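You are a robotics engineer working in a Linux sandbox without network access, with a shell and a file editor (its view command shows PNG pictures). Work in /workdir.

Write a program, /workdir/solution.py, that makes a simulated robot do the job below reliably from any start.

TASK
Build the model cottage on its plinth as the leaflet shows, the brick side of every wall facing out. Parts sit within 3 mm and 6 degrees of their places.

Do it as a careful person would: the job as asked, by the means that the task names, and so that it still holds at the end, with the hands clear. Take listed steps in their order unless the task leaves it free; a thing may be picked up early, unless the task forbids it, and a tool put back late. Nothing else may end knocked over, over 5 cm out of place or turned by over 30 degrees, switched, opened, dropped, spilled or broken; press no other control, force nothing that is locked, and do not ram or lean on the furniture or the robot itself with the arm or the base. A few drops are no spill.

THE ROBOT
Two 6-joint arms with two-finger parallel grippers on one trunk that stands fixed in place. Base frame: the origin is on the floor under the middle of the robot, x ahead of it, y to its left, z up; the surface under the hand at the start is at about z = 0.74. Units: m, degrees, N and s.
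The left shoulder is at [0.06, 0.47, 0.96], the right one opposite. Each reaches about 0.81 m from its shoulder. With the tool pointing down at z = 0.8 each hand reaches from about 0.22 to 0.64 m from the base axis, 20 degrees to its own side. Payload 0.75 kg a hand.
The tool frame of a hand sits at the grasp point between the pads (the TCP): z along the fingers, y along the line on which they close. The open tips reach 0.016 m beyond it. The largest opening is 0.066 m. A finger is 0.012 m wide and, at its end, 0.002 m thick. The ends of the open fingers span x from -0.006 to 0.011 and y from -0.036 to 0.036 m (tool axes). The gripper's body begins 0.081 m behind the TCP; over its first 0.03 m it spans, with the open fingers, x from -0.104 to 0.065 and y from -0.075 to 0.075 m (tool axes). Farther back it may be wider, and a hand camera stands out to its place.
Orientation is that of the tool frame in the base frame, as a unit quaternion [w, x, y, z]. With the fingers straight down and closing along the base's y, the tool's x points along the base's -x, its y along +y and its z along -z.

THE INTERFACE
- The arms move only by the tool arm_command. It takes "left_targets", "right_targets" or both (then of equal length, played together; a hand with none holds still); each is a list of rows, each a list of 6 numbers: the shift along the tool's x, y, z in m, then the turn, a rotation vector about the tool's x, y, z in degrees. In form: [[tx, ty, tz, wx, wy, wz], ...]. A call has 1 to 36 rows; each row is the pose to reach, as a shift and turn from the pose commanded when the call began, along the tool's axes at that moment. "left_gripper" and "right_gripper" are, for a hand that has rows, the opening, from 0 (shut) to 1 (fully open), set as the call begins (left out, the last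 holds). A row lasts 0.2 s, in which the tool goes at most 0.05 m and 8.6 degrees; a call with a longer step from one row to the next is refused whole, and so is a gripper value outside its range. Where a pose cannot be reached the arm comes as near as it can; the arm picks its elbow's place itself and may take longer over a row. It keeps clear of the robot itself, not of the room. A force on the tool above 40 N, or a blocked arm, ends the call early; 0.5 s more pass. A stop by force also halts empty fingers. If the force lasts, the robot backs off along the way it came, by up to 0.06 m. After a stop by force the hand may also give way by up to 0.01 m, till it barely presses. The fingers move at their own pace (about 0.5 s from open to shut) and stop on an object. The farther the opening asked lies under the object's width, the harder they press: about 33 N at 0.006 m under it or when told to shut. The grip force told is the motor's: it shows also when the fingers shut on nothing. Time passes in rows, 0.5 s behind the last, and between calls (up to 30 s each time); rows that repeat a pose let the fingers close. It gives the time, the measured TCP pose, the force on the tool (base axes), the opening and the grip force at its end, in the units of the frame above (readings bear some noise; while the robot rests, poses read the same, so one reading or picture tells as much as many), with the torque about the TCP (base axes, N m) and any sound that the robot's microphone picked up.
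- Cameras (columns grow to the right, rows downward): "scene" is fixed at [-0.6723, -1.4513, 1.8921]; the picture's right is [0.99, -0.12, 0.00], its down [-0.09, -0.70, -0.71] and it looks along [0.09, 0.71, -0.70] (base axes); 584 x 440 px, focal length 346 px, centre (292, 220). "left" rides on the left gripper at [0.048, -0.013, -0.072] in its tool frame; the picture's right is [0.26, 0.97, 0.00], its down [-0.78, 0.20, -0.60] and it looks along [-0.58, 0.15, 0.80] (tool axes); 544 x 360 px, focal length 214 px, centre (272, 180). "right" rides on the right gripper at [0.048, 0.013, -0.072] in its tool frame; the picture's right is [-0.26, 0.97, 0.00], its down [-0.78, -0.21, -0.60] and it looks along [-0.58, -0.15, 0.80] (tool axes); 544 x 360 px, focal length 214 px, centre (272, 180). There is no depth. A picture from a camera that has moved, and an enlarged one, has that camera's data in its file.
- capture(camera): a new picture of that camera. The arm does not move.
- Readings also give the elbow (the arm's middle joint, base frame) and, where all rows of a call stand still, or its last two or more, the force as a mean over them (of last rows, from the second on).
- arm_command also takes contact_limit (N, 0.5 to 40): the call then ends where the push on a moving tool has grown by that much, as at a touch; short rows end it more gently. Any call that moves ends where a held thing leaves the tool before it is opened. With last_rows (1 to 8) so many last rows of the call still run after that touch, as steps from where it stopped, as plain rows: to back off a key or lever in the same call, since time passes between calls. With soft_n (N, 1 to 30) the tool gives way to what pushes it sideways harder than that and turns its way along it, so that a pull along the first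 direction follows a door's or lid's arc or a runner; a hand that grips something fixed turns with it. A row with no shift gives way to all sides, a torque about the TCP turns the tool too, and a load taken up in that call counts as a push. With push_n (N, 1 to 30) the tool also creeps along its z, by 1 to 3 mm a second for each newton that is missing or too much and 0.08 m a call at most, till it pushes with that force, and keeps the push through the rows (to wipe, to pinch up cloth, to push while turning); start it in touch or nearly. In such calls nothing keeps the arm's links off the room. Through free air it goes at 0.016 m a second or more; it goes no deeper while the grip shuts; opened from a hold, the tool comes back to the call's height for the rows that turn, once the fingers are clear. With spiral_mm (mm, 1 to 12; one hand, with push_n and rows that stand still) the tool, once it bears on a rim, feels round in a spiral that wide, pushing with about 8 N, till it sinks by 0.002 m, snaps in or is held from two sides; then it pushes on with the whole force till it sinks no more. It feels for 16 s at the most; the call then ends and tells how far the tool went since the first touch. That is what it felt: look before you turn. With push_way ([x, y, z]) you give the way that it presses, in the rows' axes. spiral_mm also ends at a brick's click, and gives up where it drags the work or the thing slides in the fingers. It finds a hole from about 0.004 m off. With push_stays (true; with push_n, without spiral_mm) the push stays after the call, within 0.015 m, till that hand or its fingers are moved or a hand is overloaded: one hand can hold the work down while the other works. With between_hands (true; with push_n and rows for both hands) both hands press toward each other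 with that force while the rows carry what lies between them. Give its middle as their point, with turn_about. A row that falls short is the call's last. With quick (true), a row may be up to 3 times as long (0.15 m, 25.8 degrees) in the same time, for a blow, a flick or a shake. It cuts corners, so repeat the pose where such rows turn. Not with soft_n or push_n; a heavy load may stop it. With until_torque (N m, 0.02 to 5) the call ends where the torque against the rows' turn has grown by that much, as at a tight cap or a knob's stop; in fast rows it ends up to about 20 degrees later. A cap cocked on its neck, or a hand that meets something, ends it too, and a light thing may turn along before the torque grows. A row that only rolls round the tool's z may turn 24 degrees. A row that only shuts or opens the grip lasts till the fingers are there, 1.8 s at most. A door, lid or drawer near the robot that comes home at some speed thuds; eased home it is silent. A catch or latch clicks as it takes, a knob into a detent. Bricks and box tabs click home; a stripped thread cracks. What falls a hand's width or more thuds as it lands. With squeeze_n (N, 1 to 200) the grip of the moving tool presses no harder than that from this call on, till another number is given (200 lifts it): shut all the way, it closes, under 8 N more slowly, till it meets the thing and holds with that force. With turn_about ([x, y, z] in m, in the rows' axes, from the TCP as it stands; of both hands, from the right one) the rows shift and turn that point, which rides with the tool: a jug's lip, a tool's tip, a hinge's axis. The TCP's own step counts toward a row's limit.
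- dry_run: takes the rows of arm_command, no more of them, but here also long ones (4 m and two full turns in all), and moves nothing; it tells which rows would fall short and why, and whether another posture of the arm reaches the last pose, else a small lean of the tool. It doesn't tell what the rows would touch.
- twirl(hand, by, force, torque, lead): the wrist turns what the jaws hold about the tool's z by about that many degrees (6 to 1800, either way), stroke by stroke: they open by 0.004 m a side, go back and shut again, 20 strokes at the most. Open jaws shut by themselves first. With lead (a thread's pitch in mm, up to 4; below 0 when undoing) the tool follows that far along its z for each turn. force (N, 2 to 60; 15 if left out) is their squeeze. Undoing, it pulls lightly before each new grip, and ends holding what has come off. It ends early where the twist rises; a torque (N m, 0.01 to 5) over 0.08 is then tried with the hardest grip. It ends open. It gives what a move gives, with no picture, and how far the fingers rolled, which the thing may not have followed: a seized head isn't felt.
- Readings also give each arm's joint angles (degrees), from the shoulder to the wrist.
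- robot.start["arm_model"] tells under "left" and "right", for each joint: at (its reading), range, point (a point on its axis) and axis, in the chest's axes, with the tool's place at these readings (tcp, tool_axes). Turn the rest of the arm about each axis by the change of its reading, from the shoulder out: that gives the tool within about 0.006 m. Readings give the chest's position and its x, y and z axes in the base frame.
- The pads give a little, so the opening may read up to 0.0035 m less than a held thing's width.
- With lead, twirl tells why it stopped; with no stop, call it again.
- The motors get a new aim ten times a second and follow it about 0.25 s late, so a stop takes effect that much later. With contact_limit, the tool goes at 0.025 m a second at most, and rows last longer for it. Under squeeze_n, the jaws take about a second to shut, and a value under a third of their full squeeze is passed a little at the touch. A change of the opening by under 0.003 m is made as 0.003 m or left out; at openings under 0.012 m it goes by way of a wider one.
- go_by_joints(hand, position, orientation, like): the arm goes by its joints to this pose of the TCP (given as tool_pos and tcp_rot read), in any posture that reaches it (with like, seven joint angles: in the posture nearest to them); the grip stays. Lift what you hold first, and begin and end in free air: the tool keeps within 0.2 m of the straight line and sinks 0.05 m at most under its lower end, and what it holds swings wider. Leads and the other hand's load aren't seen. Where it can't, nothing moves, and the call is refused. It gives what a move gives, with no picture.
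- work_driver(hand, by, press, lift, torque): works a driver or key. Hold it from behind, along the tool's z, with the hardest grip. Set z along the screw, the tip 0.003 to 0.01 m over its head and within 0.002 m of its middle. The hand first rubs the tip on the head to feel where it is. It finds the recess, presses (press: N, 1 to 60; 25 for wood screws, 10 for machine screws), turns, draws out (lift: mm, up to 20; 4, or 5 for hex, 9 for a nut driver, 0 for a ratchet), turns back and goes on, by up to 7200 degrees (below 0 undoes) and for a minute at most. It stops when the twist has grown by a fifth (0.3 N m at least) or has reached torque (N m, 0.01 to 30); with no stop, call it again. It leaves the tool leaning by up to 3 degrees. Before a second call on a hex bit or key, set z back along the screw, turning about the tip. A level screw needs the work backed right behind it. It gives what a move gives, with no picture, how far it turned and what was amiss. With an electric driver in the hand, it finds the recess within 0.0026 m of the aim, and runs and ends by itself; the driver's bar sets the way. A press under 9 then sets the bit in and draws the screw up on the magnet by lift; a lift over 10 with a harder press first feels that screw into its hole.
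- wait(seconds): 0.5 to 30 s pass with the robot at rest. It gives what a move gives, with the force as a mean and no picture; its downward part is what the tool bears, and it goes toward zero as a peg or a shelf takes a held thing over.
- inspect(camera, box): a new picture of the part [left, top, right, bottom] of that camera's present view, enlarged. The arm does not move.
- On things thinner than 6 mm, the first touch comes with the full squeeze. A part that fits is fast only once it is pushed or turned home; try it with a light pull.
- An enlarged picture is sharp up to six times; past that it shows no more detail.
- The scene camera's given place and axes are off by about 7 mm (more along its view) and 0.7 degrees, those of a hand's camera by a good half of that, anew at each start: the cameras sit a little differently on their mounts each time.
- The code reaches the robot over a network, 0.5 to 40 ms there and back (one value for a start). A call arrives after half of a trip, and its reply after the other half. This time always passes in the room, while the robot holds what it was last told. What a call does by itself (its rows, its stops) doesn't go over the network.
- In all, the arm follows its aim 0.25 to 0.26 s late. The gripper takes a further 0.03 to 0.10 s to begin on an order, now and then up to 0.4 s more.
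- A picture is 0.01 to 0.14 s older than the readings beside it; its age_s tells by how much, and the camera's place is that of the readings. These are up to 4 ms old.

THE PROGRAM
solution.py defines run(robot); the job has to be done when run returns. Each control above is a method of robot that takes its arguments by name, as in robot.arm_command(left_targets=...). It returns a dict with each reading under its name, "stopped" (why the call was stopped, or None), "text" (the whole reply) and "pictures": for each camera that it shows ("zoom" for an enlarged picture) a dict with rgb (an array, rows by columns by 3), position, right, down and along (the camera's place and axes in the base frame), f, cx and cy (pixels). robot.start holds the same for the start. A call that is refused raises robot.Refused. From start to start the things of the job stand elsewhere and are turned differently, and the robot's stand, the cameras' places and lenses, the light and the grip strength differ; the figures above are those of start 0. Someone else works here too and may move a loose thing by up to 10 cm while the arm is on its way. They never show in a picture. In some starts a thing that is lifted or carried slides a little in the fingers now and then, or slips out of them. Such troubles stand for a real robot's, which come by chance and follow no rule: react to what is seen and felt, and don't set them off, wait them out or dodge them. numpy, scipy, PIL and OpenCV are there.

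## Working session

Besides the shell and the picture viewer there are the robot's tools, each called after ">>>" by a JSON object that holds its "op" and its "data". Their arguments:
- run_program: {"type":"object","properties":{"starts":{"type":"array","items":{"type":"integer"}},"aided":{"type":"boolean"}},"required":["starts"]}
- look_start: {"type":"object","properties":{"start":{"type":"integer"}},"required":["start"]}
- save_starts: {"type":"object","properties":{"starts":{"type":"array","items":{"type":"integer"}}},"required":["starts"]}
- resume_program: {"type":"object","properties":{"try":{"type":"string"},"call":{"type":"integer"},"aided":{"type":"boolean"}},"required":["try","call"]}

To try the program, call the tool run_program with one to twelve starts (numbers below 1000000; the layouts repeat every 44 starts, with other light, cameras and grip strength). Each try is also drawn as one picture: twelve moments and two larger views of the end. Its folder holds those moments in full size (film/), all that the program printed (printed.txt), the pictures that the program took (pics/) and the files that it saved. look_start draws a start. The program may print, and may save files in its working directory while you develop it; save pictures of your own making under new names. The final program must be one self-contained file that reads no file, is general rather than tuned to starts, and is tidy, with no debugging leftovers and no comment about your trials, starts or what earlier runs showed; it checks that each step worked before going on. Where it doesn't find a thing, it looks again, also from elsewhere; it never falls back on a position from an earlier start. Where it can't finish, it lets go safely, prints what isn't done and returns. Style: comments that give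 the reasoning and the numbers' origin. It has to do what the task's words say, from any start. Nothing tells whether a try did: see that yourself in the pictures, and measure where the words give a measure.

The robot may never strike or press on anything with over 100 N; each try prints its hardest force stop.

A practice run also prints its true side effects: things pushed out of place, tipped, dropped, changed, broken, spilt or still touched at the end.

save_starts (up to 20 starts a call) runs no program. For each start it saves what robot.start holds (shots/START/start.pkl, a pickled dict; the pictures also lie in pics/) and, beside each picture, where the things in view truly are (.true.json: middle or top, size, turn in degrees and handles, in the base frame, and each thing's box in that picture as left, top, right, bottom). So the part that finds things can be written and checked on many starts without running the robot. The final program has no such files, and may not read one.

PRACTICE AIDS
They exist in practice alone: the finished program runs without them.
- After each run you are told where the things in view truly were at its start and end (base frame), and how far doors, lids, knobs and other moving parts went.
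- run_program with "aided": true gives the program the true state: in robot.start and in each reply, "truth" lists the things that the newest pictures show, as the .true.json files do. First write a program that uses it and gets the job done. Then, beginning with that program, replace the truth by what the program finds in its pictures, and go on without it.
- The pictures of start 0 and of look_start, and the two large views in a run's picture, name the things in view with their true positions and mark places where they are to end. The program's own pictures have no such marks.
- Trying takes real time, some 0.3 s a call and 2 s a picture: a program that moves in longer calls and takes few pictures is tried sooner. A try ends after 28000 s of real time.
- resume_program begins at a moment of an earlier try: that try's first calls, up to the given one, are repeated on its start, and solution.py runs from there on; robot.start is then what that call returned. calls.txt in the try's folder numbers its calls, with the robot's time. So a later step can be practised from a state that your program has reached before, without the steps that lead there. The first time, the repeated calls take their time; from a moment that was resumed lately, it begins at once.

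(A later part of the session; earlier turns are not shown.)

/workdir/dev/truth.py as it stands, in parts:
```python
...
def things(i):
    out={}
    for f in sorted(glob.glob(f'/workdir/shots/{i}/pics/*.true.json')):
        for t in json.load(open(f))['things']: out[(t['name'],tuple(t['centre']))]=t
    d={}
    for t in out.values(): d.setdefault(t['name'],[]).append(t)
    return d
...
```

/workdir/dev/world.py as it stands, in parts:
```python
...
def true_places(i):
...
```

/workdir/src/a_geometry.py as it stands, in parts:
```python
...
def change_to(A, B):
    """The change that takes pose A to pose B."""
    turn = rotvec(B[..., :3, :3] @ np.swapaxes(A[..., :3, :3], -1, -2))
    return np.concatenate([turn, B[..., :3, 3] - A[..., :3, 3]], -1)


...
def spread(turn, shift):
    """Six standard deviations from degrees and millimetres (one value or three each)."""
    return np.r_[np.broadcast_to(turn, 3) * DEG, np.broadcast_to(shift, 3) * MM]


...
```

```bash
cd /workdir/src; cat j_search.py k_survey.py l_build.py
```

```text
from j_look import *  # DEV

# ----------------------------------------------------------------------------
# Searching for a part that may lie anywhere and anyhow
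# ----------------------------------------------------------------------------
# log(red / green), log(green / blue) and log(brightness) of MATERIALS, less those of the table in
# the same picture: medians over close pictures in many lights. They scatter the more, the stronger they are.
PALETTE = np.array([(0, 0, 0), (0.36, 0.36, -0.45), (0.09, -0.03, -0.22), (0.40, 0.31, -0.32), (0.79, 0.31, -0.9),
                    (0.34, 0.11, -1.1), (0.30, 0.38, -0.36), (0.30, 0.24, -0.58), (0.03, -0.15, -0.6),
                    (0.63, 0.33, -0.45), (-0.33, 0.24, -1.25), (0.15, 0.03, -1.9)])
PALETTE_SPREAD = np.c_[0.035 + 0.16 * np.abs(PALETTE[:, :2]) + 0.05 * (PALETTE[:, 2:] < -1.5), np.full(len(PALETTE), 0.55)]
BLOCK = 2       # pixels are judged in blocks of 2 x 2


def materials_of(shape):
    return np.unique(shape.patches[:, 7]).astype(int)


def colours_of(view):
    log = cv2.resize(view.log, tuple(view.size // BLOCK), interpolation=cv2.INTER_AREA)
    return log.reshape(-1, 3) @ np.array([[1, 0, 1 / 3], [-1, 1, 1 / 3], [0, -1, 1 / 3]])


def table_colour(views):
    """The table fills much of a wide picture, and is the least red thing in it."""
    colours = [colours_of(view)[view.open[::BLOCK, ::BLOCK].ravel()] for view in views]
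    return np.median([np.median(c[c[:, 0] < np.percentile(c[:, 0], 35)], 0) for c in colours], 0)


class Evidence:
    """How much better each material explains each pixel of a view than what is known to be there."""

    def __init__(self, room, view, table):
        self.view, self.camera = view, view.tool @ view.mount
        self.rays, self.size = view.rays(BLOCK).reshape(-1, 3) @ self.camera[:3, :3].T, view.size // BLOCK
        self.free = view.open[::BLOCK, ::BLOCK].ravel()
        self.depth = (TABLE - self.camera[2, 3]) / np.minimum(self.rays[:, 2], -0.1)
        # The table's near edge lies 0.2 m before the middle of the boards; anything may show beyond it.
        self.known = np.zeros((len(self.rays), len(MATERIALS)), np.float32)
        self.known[self.camera[0, 3] + self.rays[:, 0] * self.depth < room.places["outskirts"][0, 3] - 0.18] = 1
        self.known[:, 0] = 1
        off = (((colours_of(view) - table)[:, None] - PALETTE) / PALETTE_SPREAD) ** 2
        self.likely = (1 + off.sum(2) / 4) ** -3.5 / PALETTE_SPREAD.prod(1)      # Student's t
        self.add(real(room.bodies(())))

    def add(self, bodies):
        for _, shape, T in bodies:
            eye = apply(inv(T), self.camera[:3, 3])
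            points = eye + self.rays * self.depth[:, None] @ T[:3, :3]
            near = np.flatnonzero(shape.bounds.entry(eye, points, 0) < 1)
            share = np.min([solid.entry(eye, points[near], 0) for solid in shape.solids], 0)
            self.depth[near] *= share
            self.known[near[share < 1]] = np.isin(np.arange(len(MATERIALS)), materials_of(shape))
        # The borders of known things are unsure by a block, and deep shade may be anywhere.
        known = cv2.dilate(self.known.reshape(*self.size[::-1], -1), np.ones((3, 3), np.uint8)).reshape(self.known.shape)
        known[:, -1] = np.maximum(known[:, -1], 0.3)
        ground = (known * self.likely).max(1, keepdims=True)
        self.odds = np.clip(np.log((self.likely + 1) / (ground + 1)), -3, 3)

    def read(self, points):
        """The blocks that points lie in, and whether these are in sight."""
        pixels, depth = self.view.project(self.camera, points)
        at = ((pixels + 0.5) / BLOCK).astype(int)
        index = np.clip(at[..., 1] * self.size[0] + at[..., 0], 0, len(self.depth) - 1)
        return index, self.view.inside(pixels, 0) & (depth < self.depth[index] + 4 * MM) & self.free[index]

    def score(self, patches, T):
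        """For each pose of a part: the odds summed over what would be seen of it (square centimetres)."""
        turn = np.swapaxes(T[:, :3, :3], 1, 2)
        points = patches[:, :3] @ turn + T[:, None, :3, 3]
        facing = ((patches[:, 3:6] @ turn) * unit(self.camera[:3, 3] - T[:, None, :3, 3])).sum(2)
        index, seen = self.read(points)
        return (self.odds[index, patches[:, 7].astype(int)] * seen * np.maximum(facing, 0)) @ patches[:, 6] * 1e4


def lookalikes(shape):
    """The turns about its middle that leave a part's bulk as it is; the first is none."""
    size = np.ptp(shape.corners, axis=0)
    turns = [R for R in Rotation.create_group("O").as_matrix().round() if np.allclose(np.abs(R @ size), size, rtol=0.15)]
    turns.sort(key=lambda R: -np.trace(R))
    return pose(shape.middle - np.array(turns) @ shape.middle, turns)


def colour_score(evidence, shape, T):
    patches = shape.patches[::max(1, len(shape.patches) // 100)].copy()
    patches[:, 6] *= shape.patches[:, 6].sum() / patches[:, 6].sum()
    return sum(e.score(patches, T) for e in evidence)


def climb(evidence, shape, T, steps, flips=0.3):
    """Improves each of some poses by trial and error, a share of the trials being lookalikes;
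    none sinks into the table."""
    centre, twins = pose(shape.middle), lookalikes(shape)
    for step in steps:
        tries = T[:, None] @ twins[RANDOM.integers(len(twins), size=(len(T), 12)) * (RANDOM.random((len(T), 12)) < flips)]
        change = RANDOM.normal(size=(len(T), 12, 6)) * spread(20, 7) * step * RANDOM.random((len(T), 12, 1))
        tries = np.concatenate([T[:, None], nudged(tries @ centre, change) @ inv(centre)], 1)
        lowest = (tries[..., 2, :3] @ shape.corners.T).min(-1) + tries[..., 2, 3]
        tries[..., 2, 3] += np.maximum(TABLE - lowest, 0)
        scores = colour_score(evidence, shape, tries.reshape(-1, 4, 4)).reshape(len(T), -1)
        T = tries[np.arange(len(T)), scores.argmax(1)]
    return T, scores.max(1)


def unlike(shape, T, scores, gap, count):
    """The best of some poses whose corners lie more than `gap` from those of any better one."""
    corners, chosen = shape.bounds.corners @ np.swapaxes(T[:, :3, :3], 1, 2) + T[:, None, :3, 3], []
    distance = np.full(len(T), np.inf)
    while len(chosen) < count and distance.max() > gap:
        chosen.append(np.where(distance > gap, scores, -np.inf).argmax())
        distance = np.minimum(distance, np.linalg.norm(corners[:, :, None] - corners[chosen[-1]], axis=3).min(2).mean(1))
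    return T[chosen], scores[chosen]


def proposals(evidence, shape, area):
    """Poses in an area where the colours speak for a part, best first, and their scores."""
    spots, odds = grid(*area, TABLE + np.arange(0.005, 0.12, 0.008), 0.007), 0
    for e in evidence:
        index, seen = e.read(spots)
        odds = odds + e.odds[:, materials_of(shape)].max(1)[index] * seen
    spots = spots[np.argsort(-odds)[RANDOM.integers(700, size=6000)]]
    T = pose(spots, Rotation.from_quat(RANDOM.normal(size=(6000, 4))).as_matrix()) @ pose(-shape.middle)
    scores = colour_score(evidence, shape, T)
    for gap, count, steps in ((0.012, 200, (1.5, 1.5, 1, 1)), (0.01, 50, (1, 1, 0.7, 0.7, 0.5, 0.5)),
                              (0.008, 10, np.geomspace(0.6, 0.15, 15))):
        T, scores = climb(evidence, shape, unlike(shape, T, scores, gap, count)[0], steps)
    return unlike(shape, T, scores, 0.008, 4)


def tour(room, side, postures):
    """Takes an arm to each of some postures that it can get to, the nearest first."""
    postures = list(postures)
    while postures:
        if room.visit(side, postures.pop(int(np.argmin(np.abs(postures - room.arms[side].q).max(1))))):
            yield room.arms[side]


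def gather(room, points, count, scope=None):
    """Pictures of `scope` from so many places that together see each of some points from unlike sides."""
    options = [room.viewpoints(side, points, (0.22, 0.45), room.bodies(()), (25, 90), margin=0.025) for side in SIDES]
    sides = np.repeat(SIDES, [len(Q) for Q, _, _ in options])
    Q, cameras, seen = (np.concatenate(each) for each in zip(*options))
    sights = cameras[:, None, :3, 3] - points
    worth = seen / np.linalg.norm(sights, axis=2) * np.exp(-0.2 * strain(Q))[:, None]
    sights, novelty, times, chosen = unit(sights), np.ones(seen.shape), np.zeros(len(points)), []
    for _ in range(min(count, len(Q))):
        k = (worth * novelty / (1 + times)).sum(1).argmax()
        novelty = np.where(seen[k], np.minimum(novelty, np.linalg.norm(sights - sights[k], axis=2) / (45 * DEG)), novelty)
        times, chosen = times + seen[k], chosen + [k]
    views = []
    for side in SIDES:
        if side in sides[chosen]:
            room.visit(OTHER[side], HOME[OTHER[side]])
            views += [arm.picture(points if scope is None else scope).kept()
                      for arm in tour(room, side, Q[chosen][sides[chosen] == side])]
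    if not views:
        raise Trouble("no place to look from")
    return views


def align(room, views, point):
    """Corrects the poses that pictures were taken from by the known things in them."""
    near = [name for name in neighbours(room, point, (), 0.25, 5) if name not in BASES]
    fit = measure(room, views, "plinth", BASE_SLACK, [name for name in BASES[1:] if name in room.places] + near)
    adopt(room, fit, "plinth")
    for view in views:
        view.tool, view.slack = fit.poses[view.frame], HAND_SLACK / 3
    return views


def likeliest(room, views, evidence, name, guesses):
    """Of some poses that differ in which way round a part is, the one that its edges and
    colours speak for the most; None if its edges are not there at all."""
    shape, found = SHAPES[kind_of(name)], []
    guesses, scores = climb(evidence, shape, guesses, np.geomspace(0.5, 0.15, 8), flips=0)
    for T in guesses[np.argsort(-scores)[:4]]:
        put(room, name, T)
        fit = measure(room, views, name, spread(3, 2.5))
        take_away(room, name)
        found.append((*fit.support(name), colour_score(evidence, shape, fit.poses[name][None])[0], fit))
        if found[0][0] < 0.8 * SEEN:
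            break
    support, count, colour, fit = max(found, key=lambda f: f[0] + 0.3 * f[2] / max(scores.max(), 1e-9))
    note("  likeliest", name, fit.poses[name][:3, 3], [f"{f[0]:.2f}/{f[1]}/{f[2]:.0f}" for f in found])  # DEV
    note_views(fit)  # DEV
    return fit.poses[name] if support > SEEN and count >= 30 and colour > 0 else None


def confirm(room, name, T, table):
    """Takes close pictures of a find from three sides; the part's pose, or None."""
    put(room, name, T)
    points, scope = skin(room, name, count=60)[0], surround(room, name, 0.025)
    try:
        views = gather(room, points, 3, scope)
    finally:
        take_away(room, name)
    evidence = [Evidence(room, view, table) for view in views]
    return likeliest(room, views, evidence, name, T @ lookalikes(SHAPES[kind_of(name)]))


def search(room, names, area, hints=()):
    """Looks for some like parts in an area (x range, y range), first at the poses `hints`."""
    shape, views = SHAPES[kind_of(names[0])], []
    for count in (6, 4):
        points = grid(*area, TABLE + 0.03, np.ptp(area, axis=1).max() / 11)
        views += align(room, gather(room, points, count), points.mean(0))
        table = table_colour(views)
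        evidence, misses, hints = [Evidence(room, view, table) for view in views], [], list(hints)
        while len(misses) < 3 and any(name not in room.places for name in names):
            name = next(name for name in names if name not in room.places)
            T, scores = proposals(evidence, shape, area)
            fresh = [k for k in range(len(T)) if all(np.linalg.norm(apply(T[k], shape.middle) - miss) > 0.012 for miss in misses)]
            if not fresh:
                break
            guess = T[fresh[0]]
            T = likeliest(room, views, evidence, name, guess @ lookalikes(shape))
            T = None if T is None else confirm(room, name, T, table)
            if T is None:
                misses.append(apply(guess, shape.middle))
            else:
                put(room, name, T)
                for e in evidence:
                    e.add([(name, shape, T)])
        if all(name in room.places for name in names):
            return True
    return False
from j_search import *  # DEV

# ----------------------------------------------------------------------------
# Finding the plinth, and with it the errors of the arms
# ----------------------------------------------------------------------------
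# Until the kit has been looked at, the hands stay over its tallest part (the stack in its rack).
UNKNOWN = block_shape(box_corners((200, 900), (-700, 700), (700, 930)))
AHEAD = upright(0.46, 0, PLINTH_TOP)        # the middle of what both arms reach


def tour(room, side, postures):
    """Takes an arm to each of some postures, the nearest first."""
    postures = list(postures)
    while postures:
        way = room.route(side, postures.pop(int(np.argmin(np.abs(postures - room.arms[side].q).max(1)))))
        if way is not None:
            room.arms[side].bias = np.eye(4)
            room.follow(side, way)
            yield room.arms[side]


def calibrate_arms(room):
    """The plinth serves as the target: each hand sights it from about eight unlike postures."""
    plinth, sightings = AHEAD, []
    top = level((-0.11, 0.11), (-0.09, 0.09), 0)

    def sight(arm, enlarge):
        nonlocal plinth
        view = arm.picture(apply(plinth, top * enlarge))
        fits = [sight_plinth(view, plinth, spread(3, 15))]
        if fits[0].support("plinth")[0] < 0.62:
            fits += [sight_plinth(view, guess, spread(5, 25)) for guess in plinth_guesses(view)]
        fit = max(fits, key=lambda f: f.support("plinth")[0])
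        support, count = fit.support("plinth")
        note("sight", arm.side, len(fits), round(support, 2), count)  # DEV
        if support > 0.58 and count > 100:      # wrong fits stay under 0.5
            seen = inv(view.tool @ view.mount) @ fit.poses["plinth"]
            sightings.append((arm.side, arm.reading, seen, fit.cov))
            plinth = plinth if len(sightings) > 1 else upright(*fit.poses["plinth"][:2, 3], PLINTH_TOP, yaw_of(fit.poses["plinth"]))
            plinth, misfits = calibrate(room.arms, sightings, plinth)
            note("   ", plinth[:3, 3], yaw_of(plinth) / DEG, misfits.round(1))  # DEV

    for side in SIDES:
        def count():
            return sum(s[0] == side for s in sightings)

        for _ in range(6):      # steep, wide views until it is found
            if not count():
                aim = plinth[:3, 3] + RANDOM.normal(size=3) * (0.03, 0.06, 0) * (not sightings)
                Q, _, seen = room.viewpoints(side, aim + grid((-0.15, 0.15), (-0.2, 0.2), 0, 0.05), (0.34, 0.44),
                                             room.bodies([OTHER[side]]), (55, 90))
                for arm in tour(room, side, Q[cheapest(0.1 * strain(Q) - seen.mean(1), 1)]):
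                    sight(arm, 4)
        for _ in range(3):
            if 0 < count() < 7:
                Q, _, seen = room.viewpoints(side, apply(plinth, np.r_[0.8 * top, [0 * EZ]]), (0.25, 0.42),
                                             room.bodies([OTHER[side]]), (30, 90), 400, 0.03)
                Q, chosen = Q[seen.sum(1) >= 4], [s[1] + room.arms[side].offsets for s in sightings if s[0] == side]
                while len(chosen) < 8:
                    chosen.append(Q[np.linalg.norm((Q[:, None] - chosen) * [2, 2, 2, 1, 1.5, 0.6], axis=2).min(1).argmax()])
                for arm in tour(room, side, chosen[count():]):
                    sight(arm, 1.4 if count() < 2 else 1)
        room.go(side, HOME[side])
        if count() < 5:
            raise Trouble(f"the plinth is not found by the {side} camera")
    room.shapes["plinth"], room.places["plinth"] = SHAPES["plinth"], plinth


def gather(room, points, count):
    """Pictures from so many places that together see each of some points from unlike sides."""
    options = [room.viewpoints(side, points, (0.26, 0.45), room.bodies(()), (35, 90), margin=0.025) for side in SIDES]
    sides = np.repeat(SIDES, [len(Q) for Q, _, _ in options])
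    Q, cameras, seen = (np.concatenate(each) for each in zip(*options))
    sights = cameras[:, None, :3, 3] - points
    worth = seen / np.linalg.norm(sights, axis=2) * np.exp(-0.2 * strain(Q))[:, None]
    sights, novelty, times, chosen = unit(sights), np.ones(seen.shape), np.zeros(len(points)), []
    for _ in range(min(count, len(Q))):
        k = (worth * novelty / (1 + times)).sum(1).argmax()
        novelty = np.where(seen[k], np.minimum(novelty, np.linalg.norm(sights - sights[k], axis=2) / (45 * DEG)), novelty)
        times, chosen = times + seen[k], chosen + [k]
    views = []
    for side in SIDES:
        if side in sides[chosen]:
            room.go(OTHER[side], HOME[OTHER[side]])
            views += [arm.picture(points) for arm in tour(room, side, Q[chosen][sides[chosen] == side])]
    for view in views:      # the arm moves on, so each picture gets a frame of its own
        view.frame = id(view)
    return views


def fit_board(room, views, board, middle):
    """Tries the best unlike guesses for a board with its parts; returns the support of the best."""
    guesses, fits = [], []
    for T in matches(views, board_template(board), [(*middle, TABLE + 0.008)], np.arange(0, 360, 3) * DEG, 0):
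        if len(guesses) < 4 and all(apart(T, G)[0] > 0.03 or apart(T, G)[1] > 15 * DEG for G in guesses):
            guesses.append(T)
    for T in guesses:
        put(room, board, shifted(T, -0.008 * EZ))
        for name, place in RACKS[board].items():
            put(room, name, room.places[board] @ place, board)
        fits.append(measure(room, views, board, spread((0.05, 0.05, 2), (5, 5, 0.2)), [*RACKS[board], "plinth"]))
    supports = [np.mean([fit.support(name)[0] for name in (board, *RACKS[board])]) for fit in fits]
    note(board, np.round(supports, 2))  # DEV
    adopt(room, fits[np.argmax(supports)])
    return max(supports)
from j_look import *  # DEV

# ----------------------------------------------------------------------------
# Taking, handing over and building in
# ----------------------------------------------------------------------------


def neighbours(room, name, within=0.1, count=3):
    """The nearest things at rest and the board under them, as landmarks."""
    away = {other: np.linalg.norm(middle_of(room, other) - middle_of(room, name))
            for other, _, _ in real(room.bodies((), [name, *BASES]))}
    near = [other for other in sorted(away, key=away.get)[:count] if away[other] < within]
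    return near + list({room.bases[n] for n in near + [name] if n in room.bases})


def close_on(room, side, name, grasp, sides, slack, landmarks=()):
    """From before a thing: measures it, goes to it and shuts the fingers."""
    arm = room.arms[side]
    for _ in range(3):
        if not look(room, sides, name, slack, landmarks):
            raise Trouble(f"the {name} is not where it was")
        tool = room.pose_of(name) @ grasp
        distance, angle = apart(arm.tool, tool @ BACK)
        if distance < 9 * MM and angle < 5 * DEG:
            break
        room.slide(side, tool @ BACK)
    for _ in range(2):      # a short correction scatters more than a new approach does
        room.slide(side, tool @ pose(0.55 * BACK[:3, 3]))
        room.feel(side, tool, stride=0.008)
        note("close", name, change_to(tool, arm.tool) / spread(1, 1), arm.force)  # DEV
        if apart(arm.tool, tool)[0] < 3 * MM:
            break
    else:
        raise Trouble(f"the {side} hand met something on its way to the {name}")
    arm.grip(0)
    room.held[side], room.widths[side] = (name, inv(grasp)), PARTS[kind_of(name)].width
    room.check_load(side)


def pick(room, name, side, grasp):
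    arm, part = room.arms[side], PARTS[kind_of(name)]
    tool = room.places[name] @ grasp
    arm.grip(approach_costs(room, side, tool[None], room.bodies((), [name]), part.width)[1][0])
    room.go(side, inverse(side, tool @ BACK))
    close_on(room, side, name, grasp, [side], spread(2, 2), neighbours(room, name))
    room.places.pop(name)
    room.bases.pop(name, None)
    if room.feel(side, shifted(arm.tool, EZ * lift_height(name))):
        raise Trouble(f"the {name} is caught")
    note("lifted", name, arm.width, arm.force)  # DEV


def hand_over(room, name, giver, take):
    taker, part = OTHER[giver], PARTS[kind_of(name)]
    grasp = inv(room.held[giver][1])
    posture = meeting(room, name, giver, grasp, take)
    if posture is None:
        raise Trouble(f"the hands cannot meet with the {name}")
    room.go(giver, posture)
    room.arms[taker].grip(part.width + TIGHT + 3 * MM)
    room.go(taker, inverse(taker, room.pose_of(name) @ take @ BACK))
    close_on(room, taker, name, take, SIDES, GRIP_SLACK)
    note("both hold", room.arms[giver].force, room.arms[taker].force)  # DEV
    room.arms[giver].grip(part.width + TIGHT + 3 * MM)
    del room.held[giver]
    room.slide(giver, room.arms[giver].tool @ BACK)
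    room.check_load(taker)


def miss(part, T, target):
    """How far the lower end of a part at T lies beside the way into its place, and its angle to it."""
    low = part.shape.bounds.corners[part.shape.bounds.corners[:, 2] < part.shape.middle[2]]
    return np.linalg.norm((apply(T, low) - apply(target, low))[:, :2], axis=1).max(), apart(T, target)[1]


def insert(room, name, side, site):
    """Builds in the part that a hand holds, while the other hand's camera watches."""
    arm, part, watcher = room.arms[side], PARTS[kind_of(name)], OTHER[side]

    def placing():
        grasp = inv(room.held[side][1])
        cost, turn, short = (x[0] for x in place_costs(room, name, room.places["plinth"] @ site, side, grasp[None]))
        return grasp, cost, turn, short

    grasp, _, turn, short = placing()
    site = site @ turn

    def target(height=0.0):
        return shifted(room.places["plinth"] @ site, EZ * height)

    def tool(height):
        return target(height) @ inv(room.held[side][1])

    room.go(side, inverse(side, tool(part.entry + HOVER)))
    way = np.array([tool(part.entry + HOVER), tool(part.entry), tool(short), tool(short) @ BACK])
    others = room.bodies(()) + [body for q in inverse(side, way) for body in room.links(side, q, part.width + ROOMY)]
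    ground = apply(room.places["plinth"], np.clip(site[:3, 3] + RANDOM.normal(size=(30, 3)) * 0.04,
                                                  (-0.1, -0.08, 0.002), (0.1, 0.08, 0.002)))
    watch(room, watcher, part.shape, target(part.entry), ground, others)
    near = [n for n, base in room.bases.items() if base == "plinth"]
    landmarks = ["plinth"] + sorted(near, key=lambda n: np.linalg.norm(room.places[n][:3, 3] - target()[:3, 3]))[:3]
    around = apply(target(), box_corners((-0.035, 0.035), (-0.035, 0.035), (-site[2, 3] * (site[2, 3] < 0.1),)))

    def press(height):
        """Whether the part goes down to so high over its seat. The arm is soft: a millimetre
        that it falls short presses with one or two newtons."""
        room.feel(side, tool(height))
        for size in (1, 2, None):
            note("  press", size, round(height / MM), change_to(tool(height), arm.tool) / spread(1, 1), arm.force)  # DEV
            if arm.tool[2, 3] - tool(height)[2, 3] < 2.5 * MM:
                return True
            if size:
                arm.jiggle(room.line(side, [tool(height)])[-1], size)
                room.check_load(side)
        return False

    for attempt in range(8):
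        if not look(room, SIDES, name, GRIP_SLACK, landmarks, around):
            raise Trouble(f"the {name} is not seen in the hand")
        beside, angle = miss(part, room.pose_of(name), target())
        note("hover", name, round(beside / MM, 2), round(angle / DEG, 2), change_to(target(part.entry), room.pose_of(name)) / spread(1, 1))  # DEV
        if room.pose_of(name)[2, 3] < target(part.entry + 8 * MM)[2, 3]:
            room.slide(side, shifted(arm.tool, EZ * 14 * MM), touching=True)
        elif beside > 6 * MM or angle > 3 * DEG:
            room.slide(side, tool(part.entry + 12 * MM))
            continue
        room.slide(side, tool(part.entry + 4 * MM))
        if press(part.entry - 8 * MM):
            break
    else:
        raise Trouble(f"the {name} does not go into its place")
    grasp, cost, _, short = placing()
    for height in np.arange(short - 0.5 * MM, part.entry - 9 * MM, 0.022)[::-1]:
        if not press(height):
            break
    note("seat", cost, short, change_to(tool(short), arm.tool) / spread(1, 1), arm.force)  # DEV
    arm.grip(approach_costs(room, side, arm.tool[None], room.bodies((), [name]), part.width)[1][0])
    del room.held[side]
    room.places[name], room.bases[name] = target(), "plinth"
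    room.slide(side, arm.tool @ BACK)
    seen = look(room, SIDES, name, spread(2, 1.5), landmarks, around)
    note("built", name, seen, change_to(target(), room.places[name]) / spread(1, 1))  # DEV


def build(room, names, sites):
    name, series = plan(room, names, sites)
    note("plan", name, [(s, (apply(g, PAD) / MM).round(), g[:3, 2]) for s, g in series])  # DEV
    pick(room, name, *series[0])
    for (giver, _), (_, take) in zip(series, series[1:]):
        hand_over(room, name, giver, take)
    checkpoint(room, name)  # DEV
    insert(room, name, series[-1][0], sites[0])
    return name
```

```bash
cd /workdir/dev; cat devlog.py sol_build_dev.py world.py mock.py sv2.py ed.py t22.py; cat ../solution.py
```

```text
"""development logging"""
import os, time, pickle, numpy as np, cv2
np.set_printoptions(precision=2,suppress=True,linewidth=200,legacy='1.25')
COUNT=[0]; T0=time.time()
def note(*a):
    with open('log.txt','a') as f: print(f'[{time.time()-T0:4.0f} {time.process_time():4.0f}]',*a,file=f)
def note_fit(room,fit,name):
    from util import draw, change_to, spread
    COUNT[0]+=1; k=COUNT[0]
    note(f'  fit{k}',name,[(str(v.frame)[0],round(fit.support(name,v.frame)[0],2),fit.support(name,v.frame)[1]) for v in fit.views],
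         {n[:7]:round(fit.support(n)[0],2) for n in fit.traced if n!=name},'moved',change_to(room.pose_of(name),fit.poses[name])/spread(1,1))
    os.makedirs('fits',exist_ok=True)
    cv2.imwrite(f'fits/{k:03d}.jpg',np.hstack([draw(fit,v,gain=1.3) if v.rgb.shape[:2]==(360,544) else cv2.resize(draw(fit,v,gain=1.3),(544,360)) for v in fit.views]))
def note_move(arm,path,touching,stopped):
    from util import change_to, spread
    from e_kinematics import forward
    with open('moves.txt','a') as f:
        print(f'[{time.time()-T0:4.0f}]',arm.side[0],len(path),'T' if touching else '-',change_to(forward(arm.side,path[-1]),forward(arm.side,arm.q))/spread(1,1),arm.force,round(arm.width*1000,1),stopped or '',file=f)
class Counted:
    """counts the calls, for checkpoints"""
    def __init__(s,robot,n=0): s.__dict__.update(robot=robot,n=n)
    def __getattr__(s,k):
        v=getattr(s.robot,k)
        if k in('start','Refused'): return v
        def call(**kw):
            s.n+=1; r=v(**kw)
            if r.get('stopped') or 'heard' in r['text'] or 'ound' in r['text']: note('REPLY',s.n,[l for l in r['text'].split('\n') if not l.startswith(('left','right','chest','t:'))])
            return r
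        return call
def checkpoint(room,label):
    if not isinstance(room.robot,Counted): return
    os.makedirs('cp',exist_ok=True); note('checkpoint',room.robot.n,label)
    d={k:v for k,v in room.__dict__.items() if k not in('robot','arms','shapes')}
    pickle.dump((d,{s:{k:v for k,v in a.__dict__.items() if k!='robot'} for s,a in room.arms.items()},list(room.shapes)),open(f'cp/{room.robot.n}.pkl','wb'))
def restore(robot,path,G):
    d,arms,names=pickle.load(open(path,'rb')); room=G['Room'].__new__(G['Room']); room.__dict__.update(d); room.robot=robot; room.arms={}
    for s,a in arms.items():
        room.arms[s]=arm=G['Arm'].__new__(G['Arm']); arm.__dict__.update(a); arm.robot=robot
    room.shapes={n:G['SURROUNDINGS'] if n=='surroundings' else G['OUTSKIRTS'] if n=='outskirts' else G['SHAPES'][G['kind_of'](n)] for n in names if n!='unknown'}
    return room
def note_views(fit):
    from util import draw
    from mont import mont
    COUNT[0]+=1; os.makedirs('fits',exist_ok=True); note('  views',COUNT[0])
    mont([draw(fit,v,gain=1.2) for v in fit.views],3,f'fits/{COUNT[0]:03d}.jpg')
import os; os.environ['OMP_NUM_THREADS']='1'
import sys; sys.path.insert(0,'/workdir/dev')
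from world import *
from l_build import *
def calib(room,plinth):
    arms=room.arms; corners=np.array(level((-.11,.11),(-.09,.09),0)); SS=[]
    room.places['unknown']=np.eye(4); room.shapes['unknown']=block_shape(box_corners((200,900),(-700,700),(700,915)))
    for side in SIDES: room.go(side,HOME[side])
    for side in SIDES:
        arm=arms[side]; pts=apply(plinth,np.r_[corners*.8,[[0,0,0]]])
        Q,cams,vis=room.viewpoints(side,pts,(.25,.42),room.bodies([OTHER[side]]),(30,90),400,0.03)
        Q=Q[room.visible(side,Q,pts,[]).sum(1)>=4]
        ch=[np.argmin(abs(Q-arm.q).max(1))]
        while len(ch)<8: ch.append(np.argmax(np.min([np.linalg.norm((Q-Q[c])*[2,2,2,1,1.5,.6],axis=1) for c in ch],0)))
        n=0
        while ch:
            c=min(ch,key=lambda c:abs(Q[c]-arm.q).max()); ch.remove(c); room.go(side,Q[c])
            v=arm.picture(apply(plinth,corners*(1.4 if n<2 else 1))); f=sight_plinth(v,arm.tool,plinth,spread(3,15))
            if f.support('plinth')[0]<0.6:
                f=max((sight_plinth(v,arm.tool,g,spread(5,25)) for g in plinth_guesses(v,arm.tool@arm.mount)),key=lambda f:f.support('plinth')[0])
            if f.support('plinth')[0]>0.58:
                n+=1; SS.append((side,arm.reading,inv(arm.tool@arm.mount)@f.poses['plinth'],f.cov)); plinth,mis=calibrate(arms,SS,plinth)
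        room.go(side,HOME[side])
    note('calib',mis.round(1)); del room.places['unknown']
    return plinth
def run(robot):
    start=int(os.getcwd().split('start')[-1]); P,S=true_places(start)
    if not robot.start.get('t'):
        room=Room(Counted(robot)); room.places.update(P); room.shapes.update(S)
        plinth=calib(room,P['plinth']); D=plinth@inv(P['plinth']); note('plinth off',change_to(P['plinth'],plinth)/spread(1,1))
        for n in P: room.places[n]=D@P[n]
        for n in P:
            if n not in BASES and n!='outskirts': room.bases[n]='wall board' if kind_of(n) in('pier','gable','doorway wall','weathered wall') else 'roof board'
    else:
        path=open('/workdir/dev/resume.txt').read().strip(); room=restore(Counted(robot,int(path.split('/')[-1][:-4])),path,globals())
    for names,sites in STEPS:
        names=[n for n in names if room.bases.get(n)!='plinth']; sites=list(sites[len(sites)-len(names):])
        while names:
            held=[n for n in names if room.holder(n)]
            if held: insert(room,held[0],room.holder(held[0]),sites[0]); names.remove(held[0])
            else: checkpoint(room,'before '+names[0]); names.remove(build(room,names,sites))
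            sites.pop(0)
    for side in SIDES: room.go(side,HOME[side])
"""true poses of the things from the saved starts (development only)"""
from util import *
from h_room import *
import truth
NAMES={'cottage plinth':'plinth','doorway wall':'doorway wall','weathered wall':'weathered wall','model door':'door','chimney stack':'stack','model lamp post':'lamp post','slate roof':'roof','chimney pot':'pot','wall parts board':'wall board','roof parts board':'roof board','corner pier':'pier','gable wall':'gable'}
def true_pose(kind,t):
    R=rot(EZ*t['yaw']*DEG); sh=SHAPES[kind]
    if t['tilt']>3: R=R@rot(EY*t['tilt']*DEG)
    return pose(np.array(t['centre'])-R@sh.middle,R)
def true_places(i):
    P={};S={}
    for n,ts in truth.things(i%44).items():
        if n not in NAMES: continue
        k=NAMES[n]
        for j,t in enumerate(sorted(ts,key=lambda t:t['centre'][0])):
            name=k if k not in('pier','gable') else f'pier {j+1}' if k=='pier' else ('first gable','second gable')[j]
            P[name]=true_pose(k,t); S[name]=SHAPES[k]
    for n,xy,z in (('pot',(.099,-.013),.008),('lamp post',(-.021,-.085),.026)):
        if n not in P: P[n]=P['roof board']@pose([*xy,z]); S[n]=SHAPES[n]
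    m=(P['wall board'][:3,3]+P['roof board'][:3,3])/2
    P['outskirts']=pose(m); S['outskirts']=OUTSKIRTS
    return P,S
def wire(o,bodies,gain=.7,col=(0,255,0)):
    V=View(o,'c',np.eye(4),np.eye(4),None); im=(255*(o['rgb'][:,:,::-1]/255.)**gain).astype(np.uint8).copy()
    for n,sh,T in bodies:
        for s in sh.solids:
            on=np.abs(s.corners@s.planes[:,:3].T+s.planes[:,3])<1e-6; px,d=V.project(o['cam'],apply(T,s.corners))
            for a,b in zip(*np.nonzero(np.triu(on@on.T.astype(int)>=2,1))):
                if min(d[a],d[b])>.02: cv2.line(im,tuple((px[a]*16).astype(int)),tuple((px[b]*16).astype(int)),col,1,cv2.LINE_AA,4)
    return cv2.rotate(im,cv2.ROTATE_180)
"""a robot without physics or pictures, for trying the planning offline"""
from world import *
class Refused(Exception): pass
class Mock:
    Refused=Refused
    def __init__(s,i):
        s.start=pickle.load(open(f'/workdir/shots/{i}/start.pkl','rb')); s.calls=0; s.rows=0
def mock_room(i):
    room=Room(Mock(i)); P,S=true_places(i); room.places.update(P); room.shapes.update(S)
    for side,arm in room.arms.items():
        def follow(path,stride=.03,touching=False,arm=arm,**kw):
            arm.robot.rows+=len(arm.aims(path,stride)); arm.robot.calls+=1; arm.reading=np.array(path[-1]); arm.guess_aim()
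        arm.follow=follow
    return room
from mock import *
from k_survey import *
def load(s,run=25):
    d=pickle.load(open(glob.glob(f'/workdir/runs/*{run}_start{s}/survey.pkl')[0],'rb')); out={'plinth':d['plinth']}
    for k in ('right','left','piers'):
        out[k]=[]
        for o in d[k]:
            v=View(o,None,o['tool'],o['mount'],hand_shape(o['side'],66)); v.frame=id(v); out[k].append(v)
    return out
def up(im): return cv2.rotate(np.ascontiguousarray(im),cv2.ROTATE_180)
def fitted(s):
    d=load(s); room=mock_room(s); room.places,room.bases,tools=pickle.load(open(f'/workdir/runs/025_start{s}/fitted.pkl','rb'))
    for v,t in zip(d['piers'],tools): v.tool=t
    P,S=true_places(s); D=room.places['wall board']@inv(P['wall board'])
    return room,d,{n:D@T for n,T in P.items()}
STARTS=(6,18,34,39,40,41,16,24)
def sub(p,a,b):
    p='/workdir/src/'+p; s=open(p).read(); assert s.count(a)>=1,(p,a); open(p,'w').write(s.replace(a,b))
def cut(p,a,b,new):
    p='/workdir/src/'+p; s=open(p).read(); i=s.index(a); j=s.index(b,i) if b else len(s); open(p,'w').write(s[:i]+new+s[j:])
from mock import *
from i_plan import *
t=time.time(); print({k:len(p.grasps[0]) for k,p in PARTS.items()},time.time()-t)
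for i in map(int,sys.argv[1:]):
    room=mock_room(i); line=f'{i:2d} '; t0=time.time()
    for names,sites in STEPS:
        names=[n for n in names if n in room.places]; sites=list(sites)[:len(names)]
        while names:
            T=room.places['plinth']@sites[0]
            try: n,series=plan(room,names,sites)
            except Trouble:
                n=names[0]; G=PARTS[kind_of(n)].grasps[0]
                line+=f"{n[:4]}:FAIL({pick_costs(room,n).min():.0f},{min(place_costs(room,n,T,s,G)[0].min() for s in SIDES):.0f}) "
            else:
                side,g=series[-1]; c,turn,sh=(x[0] for x in place_costs(room,n,T,side,g[None])); T=T@turn; tilt=np.arccos(-(T@g)[2,2].clip(-1,1))/DEG
                line+=f"{n[:2]}:{''.join(s[0] for s,_ in series).upper()}{tilt:.0f}{'^%d'%(sh*1e3) if sh else ''}{'/%.0f'%c if c>2.5 else ''} "
            room.places[n]=T; names.remove(n); sites.pop(0)
    print(line,f'{time.time()-t0:.0f}s',flush=True)
import os; os.environ['OMP_NUM_THREADS']='1'
import sys; sys.path.insert(0,'/workdir/dev')
from world import *
from k_survey import *
def dump(views): return [dict(rgb=v.rgb,f=v.f,cx=v.centre[0]+.5,cy=v.centre[1]+.5,tool=v.tool,mount=v.mount,side='left' if v.mount[1,3]<0 else 'right') for v in views]
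def run(robot):
    start=int(os.getcwd().split('start')[-1]); P,S=true_places(start)
    room=Room(Counted(robot))
    room.shapes.update(unknown=UNKNOWN,outskirts=OUTSKIRTS); room.places.update(unknown=np.eye(4),outskirts=upright(.40,0,TABLE))
    for side in SIDES: room.go(side,HOME[side])
    calibrate_arms(room); plinth=room.places['plinth']; note('plinth off',change_to(P['plinth'],plinth)/spread(1,1))
    D=plinth@inv(P['plinth']); out={'plinth':plinth}
    room.places['outskirts']=upright(*plinth[:2,3],TABLE)
    mid=np.r_[plinth[:2,3],TABLE]
    out['right']=dump(gather(room,mid+grid((-.18,.18),(-.45,-.1),0.01,.05),3))
    out['left']=dump(gather(room,mid+grid((-.18,.18),(.1,.45),0.01,.05),2))
    for n in P:
        if 'pier' not in n: room.places[n]=D@P[n]; room.shapes[n]=S[n]
    wb=room.places['wall board'][:3,3]
    out['piers']=dump(gather(room,wb+grid((-.2,.24),(-.24,.12),0.025,.04),6))
    pickle.dump(out,open('survey.pkl','wb')); note('done',room.robot.n)
    checkpoint(room,'end')
```

View /workdir/start0/pics/000_scene.png

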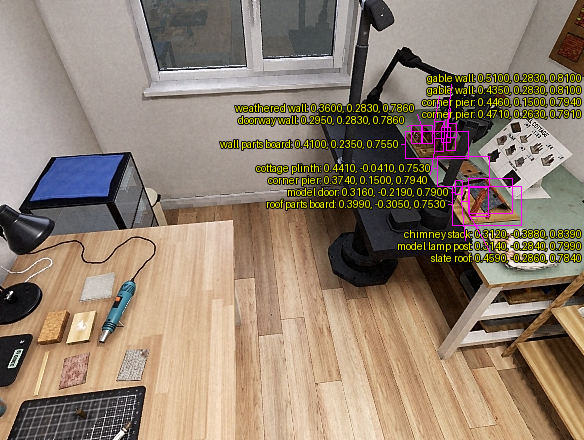

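```bash
cd /workdir/dev; cat util.py truth.py mont.py t34.py t37.py; cat > t40.py <<'E'
from world import *
from j_look import *
import collections
D=collections.defaultdict(list)
for i in range(44):
    P,S=true_places(i)
    for b in RACKS:
        for n,T in RACKS[b].items():
            if n in P: D[n].append(change_to(T,inv(P[b])@P[n])/spread(1,1))
for n in D: a=np.array(D[n]); print(n,len(a),a.min(0).round(1),a.max(0).round(1))
print(list(truth.things(0)))
E
OMP_NUM_THREADS=1 python t40.py
```

```text
import sys, pickle, time, glob, json, os
sys.path.insert(0,'/workdir/src'); sys.path.insert(0,'/workdir/dev')
from d_fit import *
from mont import mont
np.set_printoptions(precision=2,suppress=True,linewidth=170)
def campose(p):
    U,_,V=np.linalg.svd(np.stack([p['right'],p['down'],p['along']],1)); return pose(p['position'],U@V)
def readpose(r,side):
    q=r[side+'_tcp_rot']; return pose(r[side+'_tool_pos'],Rotation.from_quat([q[1],q[2],q[3],q[0]]).as_matrix())
def draw(fit,view,k=1,gain=1.0):
    im=cv2.convertScaleAbs(view.rgb[:,:,::-1].copy(),alpha=gain)
    if k!=1: im=cv2.resize(im,None,fx=k,fy=k,interpolation=cv2.INTER_CUBIC)
    for t in fit.traces:
        if t.view is view:
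            px,n=t.lay(fit.poses)
            w=t.pull(fit.poses,1.8)[3] if hasattr(t,'offsets') else np.ones(len(px))
            for p,nn,ww in zip((px+.5)*k-.5,n,w):
                d=np.array([nn[1],-nn[0]])*1.5*k
                cv2.line(im,tuple(np.round((p-d)*16).astype(int)),tuple(np.round((p+d)*16).astype(int)),(0,255,0) if ww>0.4 else (255,0,255),1,cv2.LINE_AA,4)
    return cv2.rotate(im,cv2.ROTATE_180)
import json,glob,numpy as np
def things(i):
    out={}
    for f in sorted(glob.glob(f'/workdir/shots/{i}/pics/*.true.json')):
        for t in json.load(open(f))['things']: out[(t['name'],tuple(t['centre']))]=t
    d={}
    for t in out.values(): d.setdefault(t['name'],[]).append(t)
    return d
if __name__=='__main__':
    np.set_printoptions(precision=3,suppress=True,linewidth=170)
    A={}
    for i in range(44):
        d=things(i); w=d.get('wall parts board')
        if not w: print(i,'no wall board'); continue
        for n,ts in d.items():
            for t in ts: A.setdefault(n,[]).append(np.r_[np.array(t['centre'])-[*w[0]['centre'][:2],0],t['size'],t['yaw'],t['tilt']])
    for n,a in A.items(): a=np.array(a); print(n,len(a),'\n   ',a.min(0),'\n   ',a.max(0))
    print([ (i,len(things(i).get('corner pier',[]))) for i in range(44) if len(things(i).get('corner pier',[]))<4])
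    print(np.array([things(i)['wall parts board'][0]['centre'][:2] for i in range(44) if 'wall parts board' in things(i)]).T)
import sys, glob, cv2, numpy as np
def mont(files, cols, out, rot=False, scale=1.0, label=True):
    ims=[]
    for f in files:
        im=cv2.imread(f) if isinstance(f,str) else f
        if rot: im=cv2.rotate(im,cv2.ROTATE_180)
        if scale!=1: im=cv2.resize(im,None,fx=scale,fy=scale,interpolation=cv2.INTER_AREA if scale<1 else cv2.INTER_CUBIC)
        im=im.copy()
        if label and isinstance(f,str): cv2.putText(im,f.split('/')[-1][:-4],(3,14),0,0.45,(0,255,255),1)
        ims.append(im)
    h=max(i.shape[0] for i in ims); w=max(i.shape[1] for i in ims)
    rows=(len(ims)+cols-1)//cols
    M=np.zeros((rows*h,cols*w,3),np.uint8)
    for k,im in enumerate(ims): M[k//cols*h:k//cols*h+im.shape[0],k%cols*w:k%cols*w+im.shape[1]]=im
    cv2.imwrite(out,M)
if __name__=='__main__':
    a=sys.argv[1:]
    rot='-r' in a; a=[x for x in a if x!='-r']
    sc=1.0
    if '-s' in a: i=a.index('-s'); sc=float(a[i+1]); del a[i:i+2]
    mont(a[2:],int(a[0]),a[1],rot,sc)
from sv2 import *
for s in (6,18,34,39,40,41,16,24):
    d=load(s); P,S=true_places(s); D=d['plinth']@inv(P['plinth'])
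    room=mock_room(s); room.places={'surroundings':np.eye(4)}; put(room,'plinth',d['plinth'])
    for k,n,sg in (('left','wall board',1),('right','roof board',-1)):
        t=time.time(); sup=fit_board(room,d[k],n,d['plinth'][:2,3]+[0,.3*sg])
        print(s,n,open('log.txt').readlines()[-1].strip()[-23:],(change_to(D@P[n],room.places[n])/spread(1,1))[2:5].round(1),round(time.time()-t,1))
    f=measure(room,d['piers'],'wall board',BASE_SLACK,[*RACKS['wall board'],'plinth']); adopt(room,f)
    print('   ',{n[:7]:round(f.support(n)[0],2) for n in f.traced},[round(f.support('wall board',v.frame)[0],2) for v in f.views])
    pickle.dump((room.places,room.bases,[v.tool for v in d['piers']]),open(f'/workdir/runs/025_start{s}/fitted.pkl','wb'))
from sv2 import *
from j_search import *
sh=SHAPES['pier']; print(len(sh.patches),len(lookalikes(sh)))
def err(T,P):
    c=apply(T,sh.middle); n=min((n for n in P if 'pier' in n),key=lambda n:np.linalg.norm(apply(P[n],sh.middle)-c))
    return n[-1],round(np.linalg.norm(apply(P[n],sh.middle)-c)/MM),round(np.arccos(T[2,2])/DEG),round(np.arccos(P[n][2,2])/DEG),round(yaw_of(T)/DEG),round(yaw_of(P[n])/DEG)
for s in map(int,sys.argv[1:]):
    room,d,P=fitted(s); t=time.time(); views=d['piers']
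    ev=[Evidence(v,real(room.bodies(()))) for v in views]; wb=room.places['wall board'][:3,3]
    print(s)
    for k in range(5):
        T,sc=proposals(ev,sh,((wb[0]-.22,wb[0]+.26),(wb[1]-.28,wb[1]+.15)))
        name=f'pier {k+1}'; alts=T[0]@lookalikes(sh); out=[]
        put(room,name,T[0]); cs=colour_score(ev,sh,alts)
        for i in np.argsort(-cs)[:4]:
            f=measure(room,views,name,spread(3,2),guess=alts[i]); out.append((f.support(name)[0],f.support(name)[1],cs[i],colour_score(ev,sh,f.poses[name][None])[0],i,f))
        best=max(out,key=lambda o:o[0]); put(room,name,best[-1].poses[name])
        print('  ',sc.round(),err(room.places[name],P),' '.join(f'{o[4]}:{o[0]:.2f}/{o[2]:.0f}/{o[3]:.0f}' for o in out),best[1])
        for e in ev: e.add(sh,room.places[name]); e.weigh()
    print(round(time.time()-t))
doorway wall 44 [ 0.   0.   0.  -1.1 -0.7 -0. ] [0.  0.  0.  1.  1.2 0. ]
weathered wall 44 [ 0.   0.   0.  -0.3 -0.6 -0. ] [0.  0.  0.  1.  0.3 0. ]
first gable 44 [ 0.   0.   0.  -0.6 -0.5 -0.5] [ 0.   0.   0.   0.6  0.3 -0.5]
second gable 44 [ 0.   0.   0.  -1.3 -0.4 -0.5] [ 0.   0.   0.   1.5  0.4 -0.5]
door 44 [ 0.   0.   0.  -1.3 -1.5 -0. ] [0.  0.  0.  1.5 1.  0. ]
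stack 44 [ 0.   0.   0.  -1.  -1.5 -0.5] [ 0.   0.   0.   1.5  1.4 -0.5]
lamp post 44 [ 0.   0.   0.  -1.1 -0.7 -0.5] [0.  0.  0.  1.5 0.8 0. ]
pot 44 [ 0.   0.   0.  -1.  -1.5  0. ] [0.  0.  0.  0.8 1.  0. ]
roof 44 [ 0.   0.   0.  -1.  -0.7  0. ] [0.  0.  0.  1.1 0.7 0. ]
['cottage plinth', 'corner pier', 'doorway wall', 'weathered wall', 'gable wall', 'model door', 'chimney stack', 'model lamp post', 'slate roof', 'chimney pot', 'wall parts board', 'roof parts board']
```

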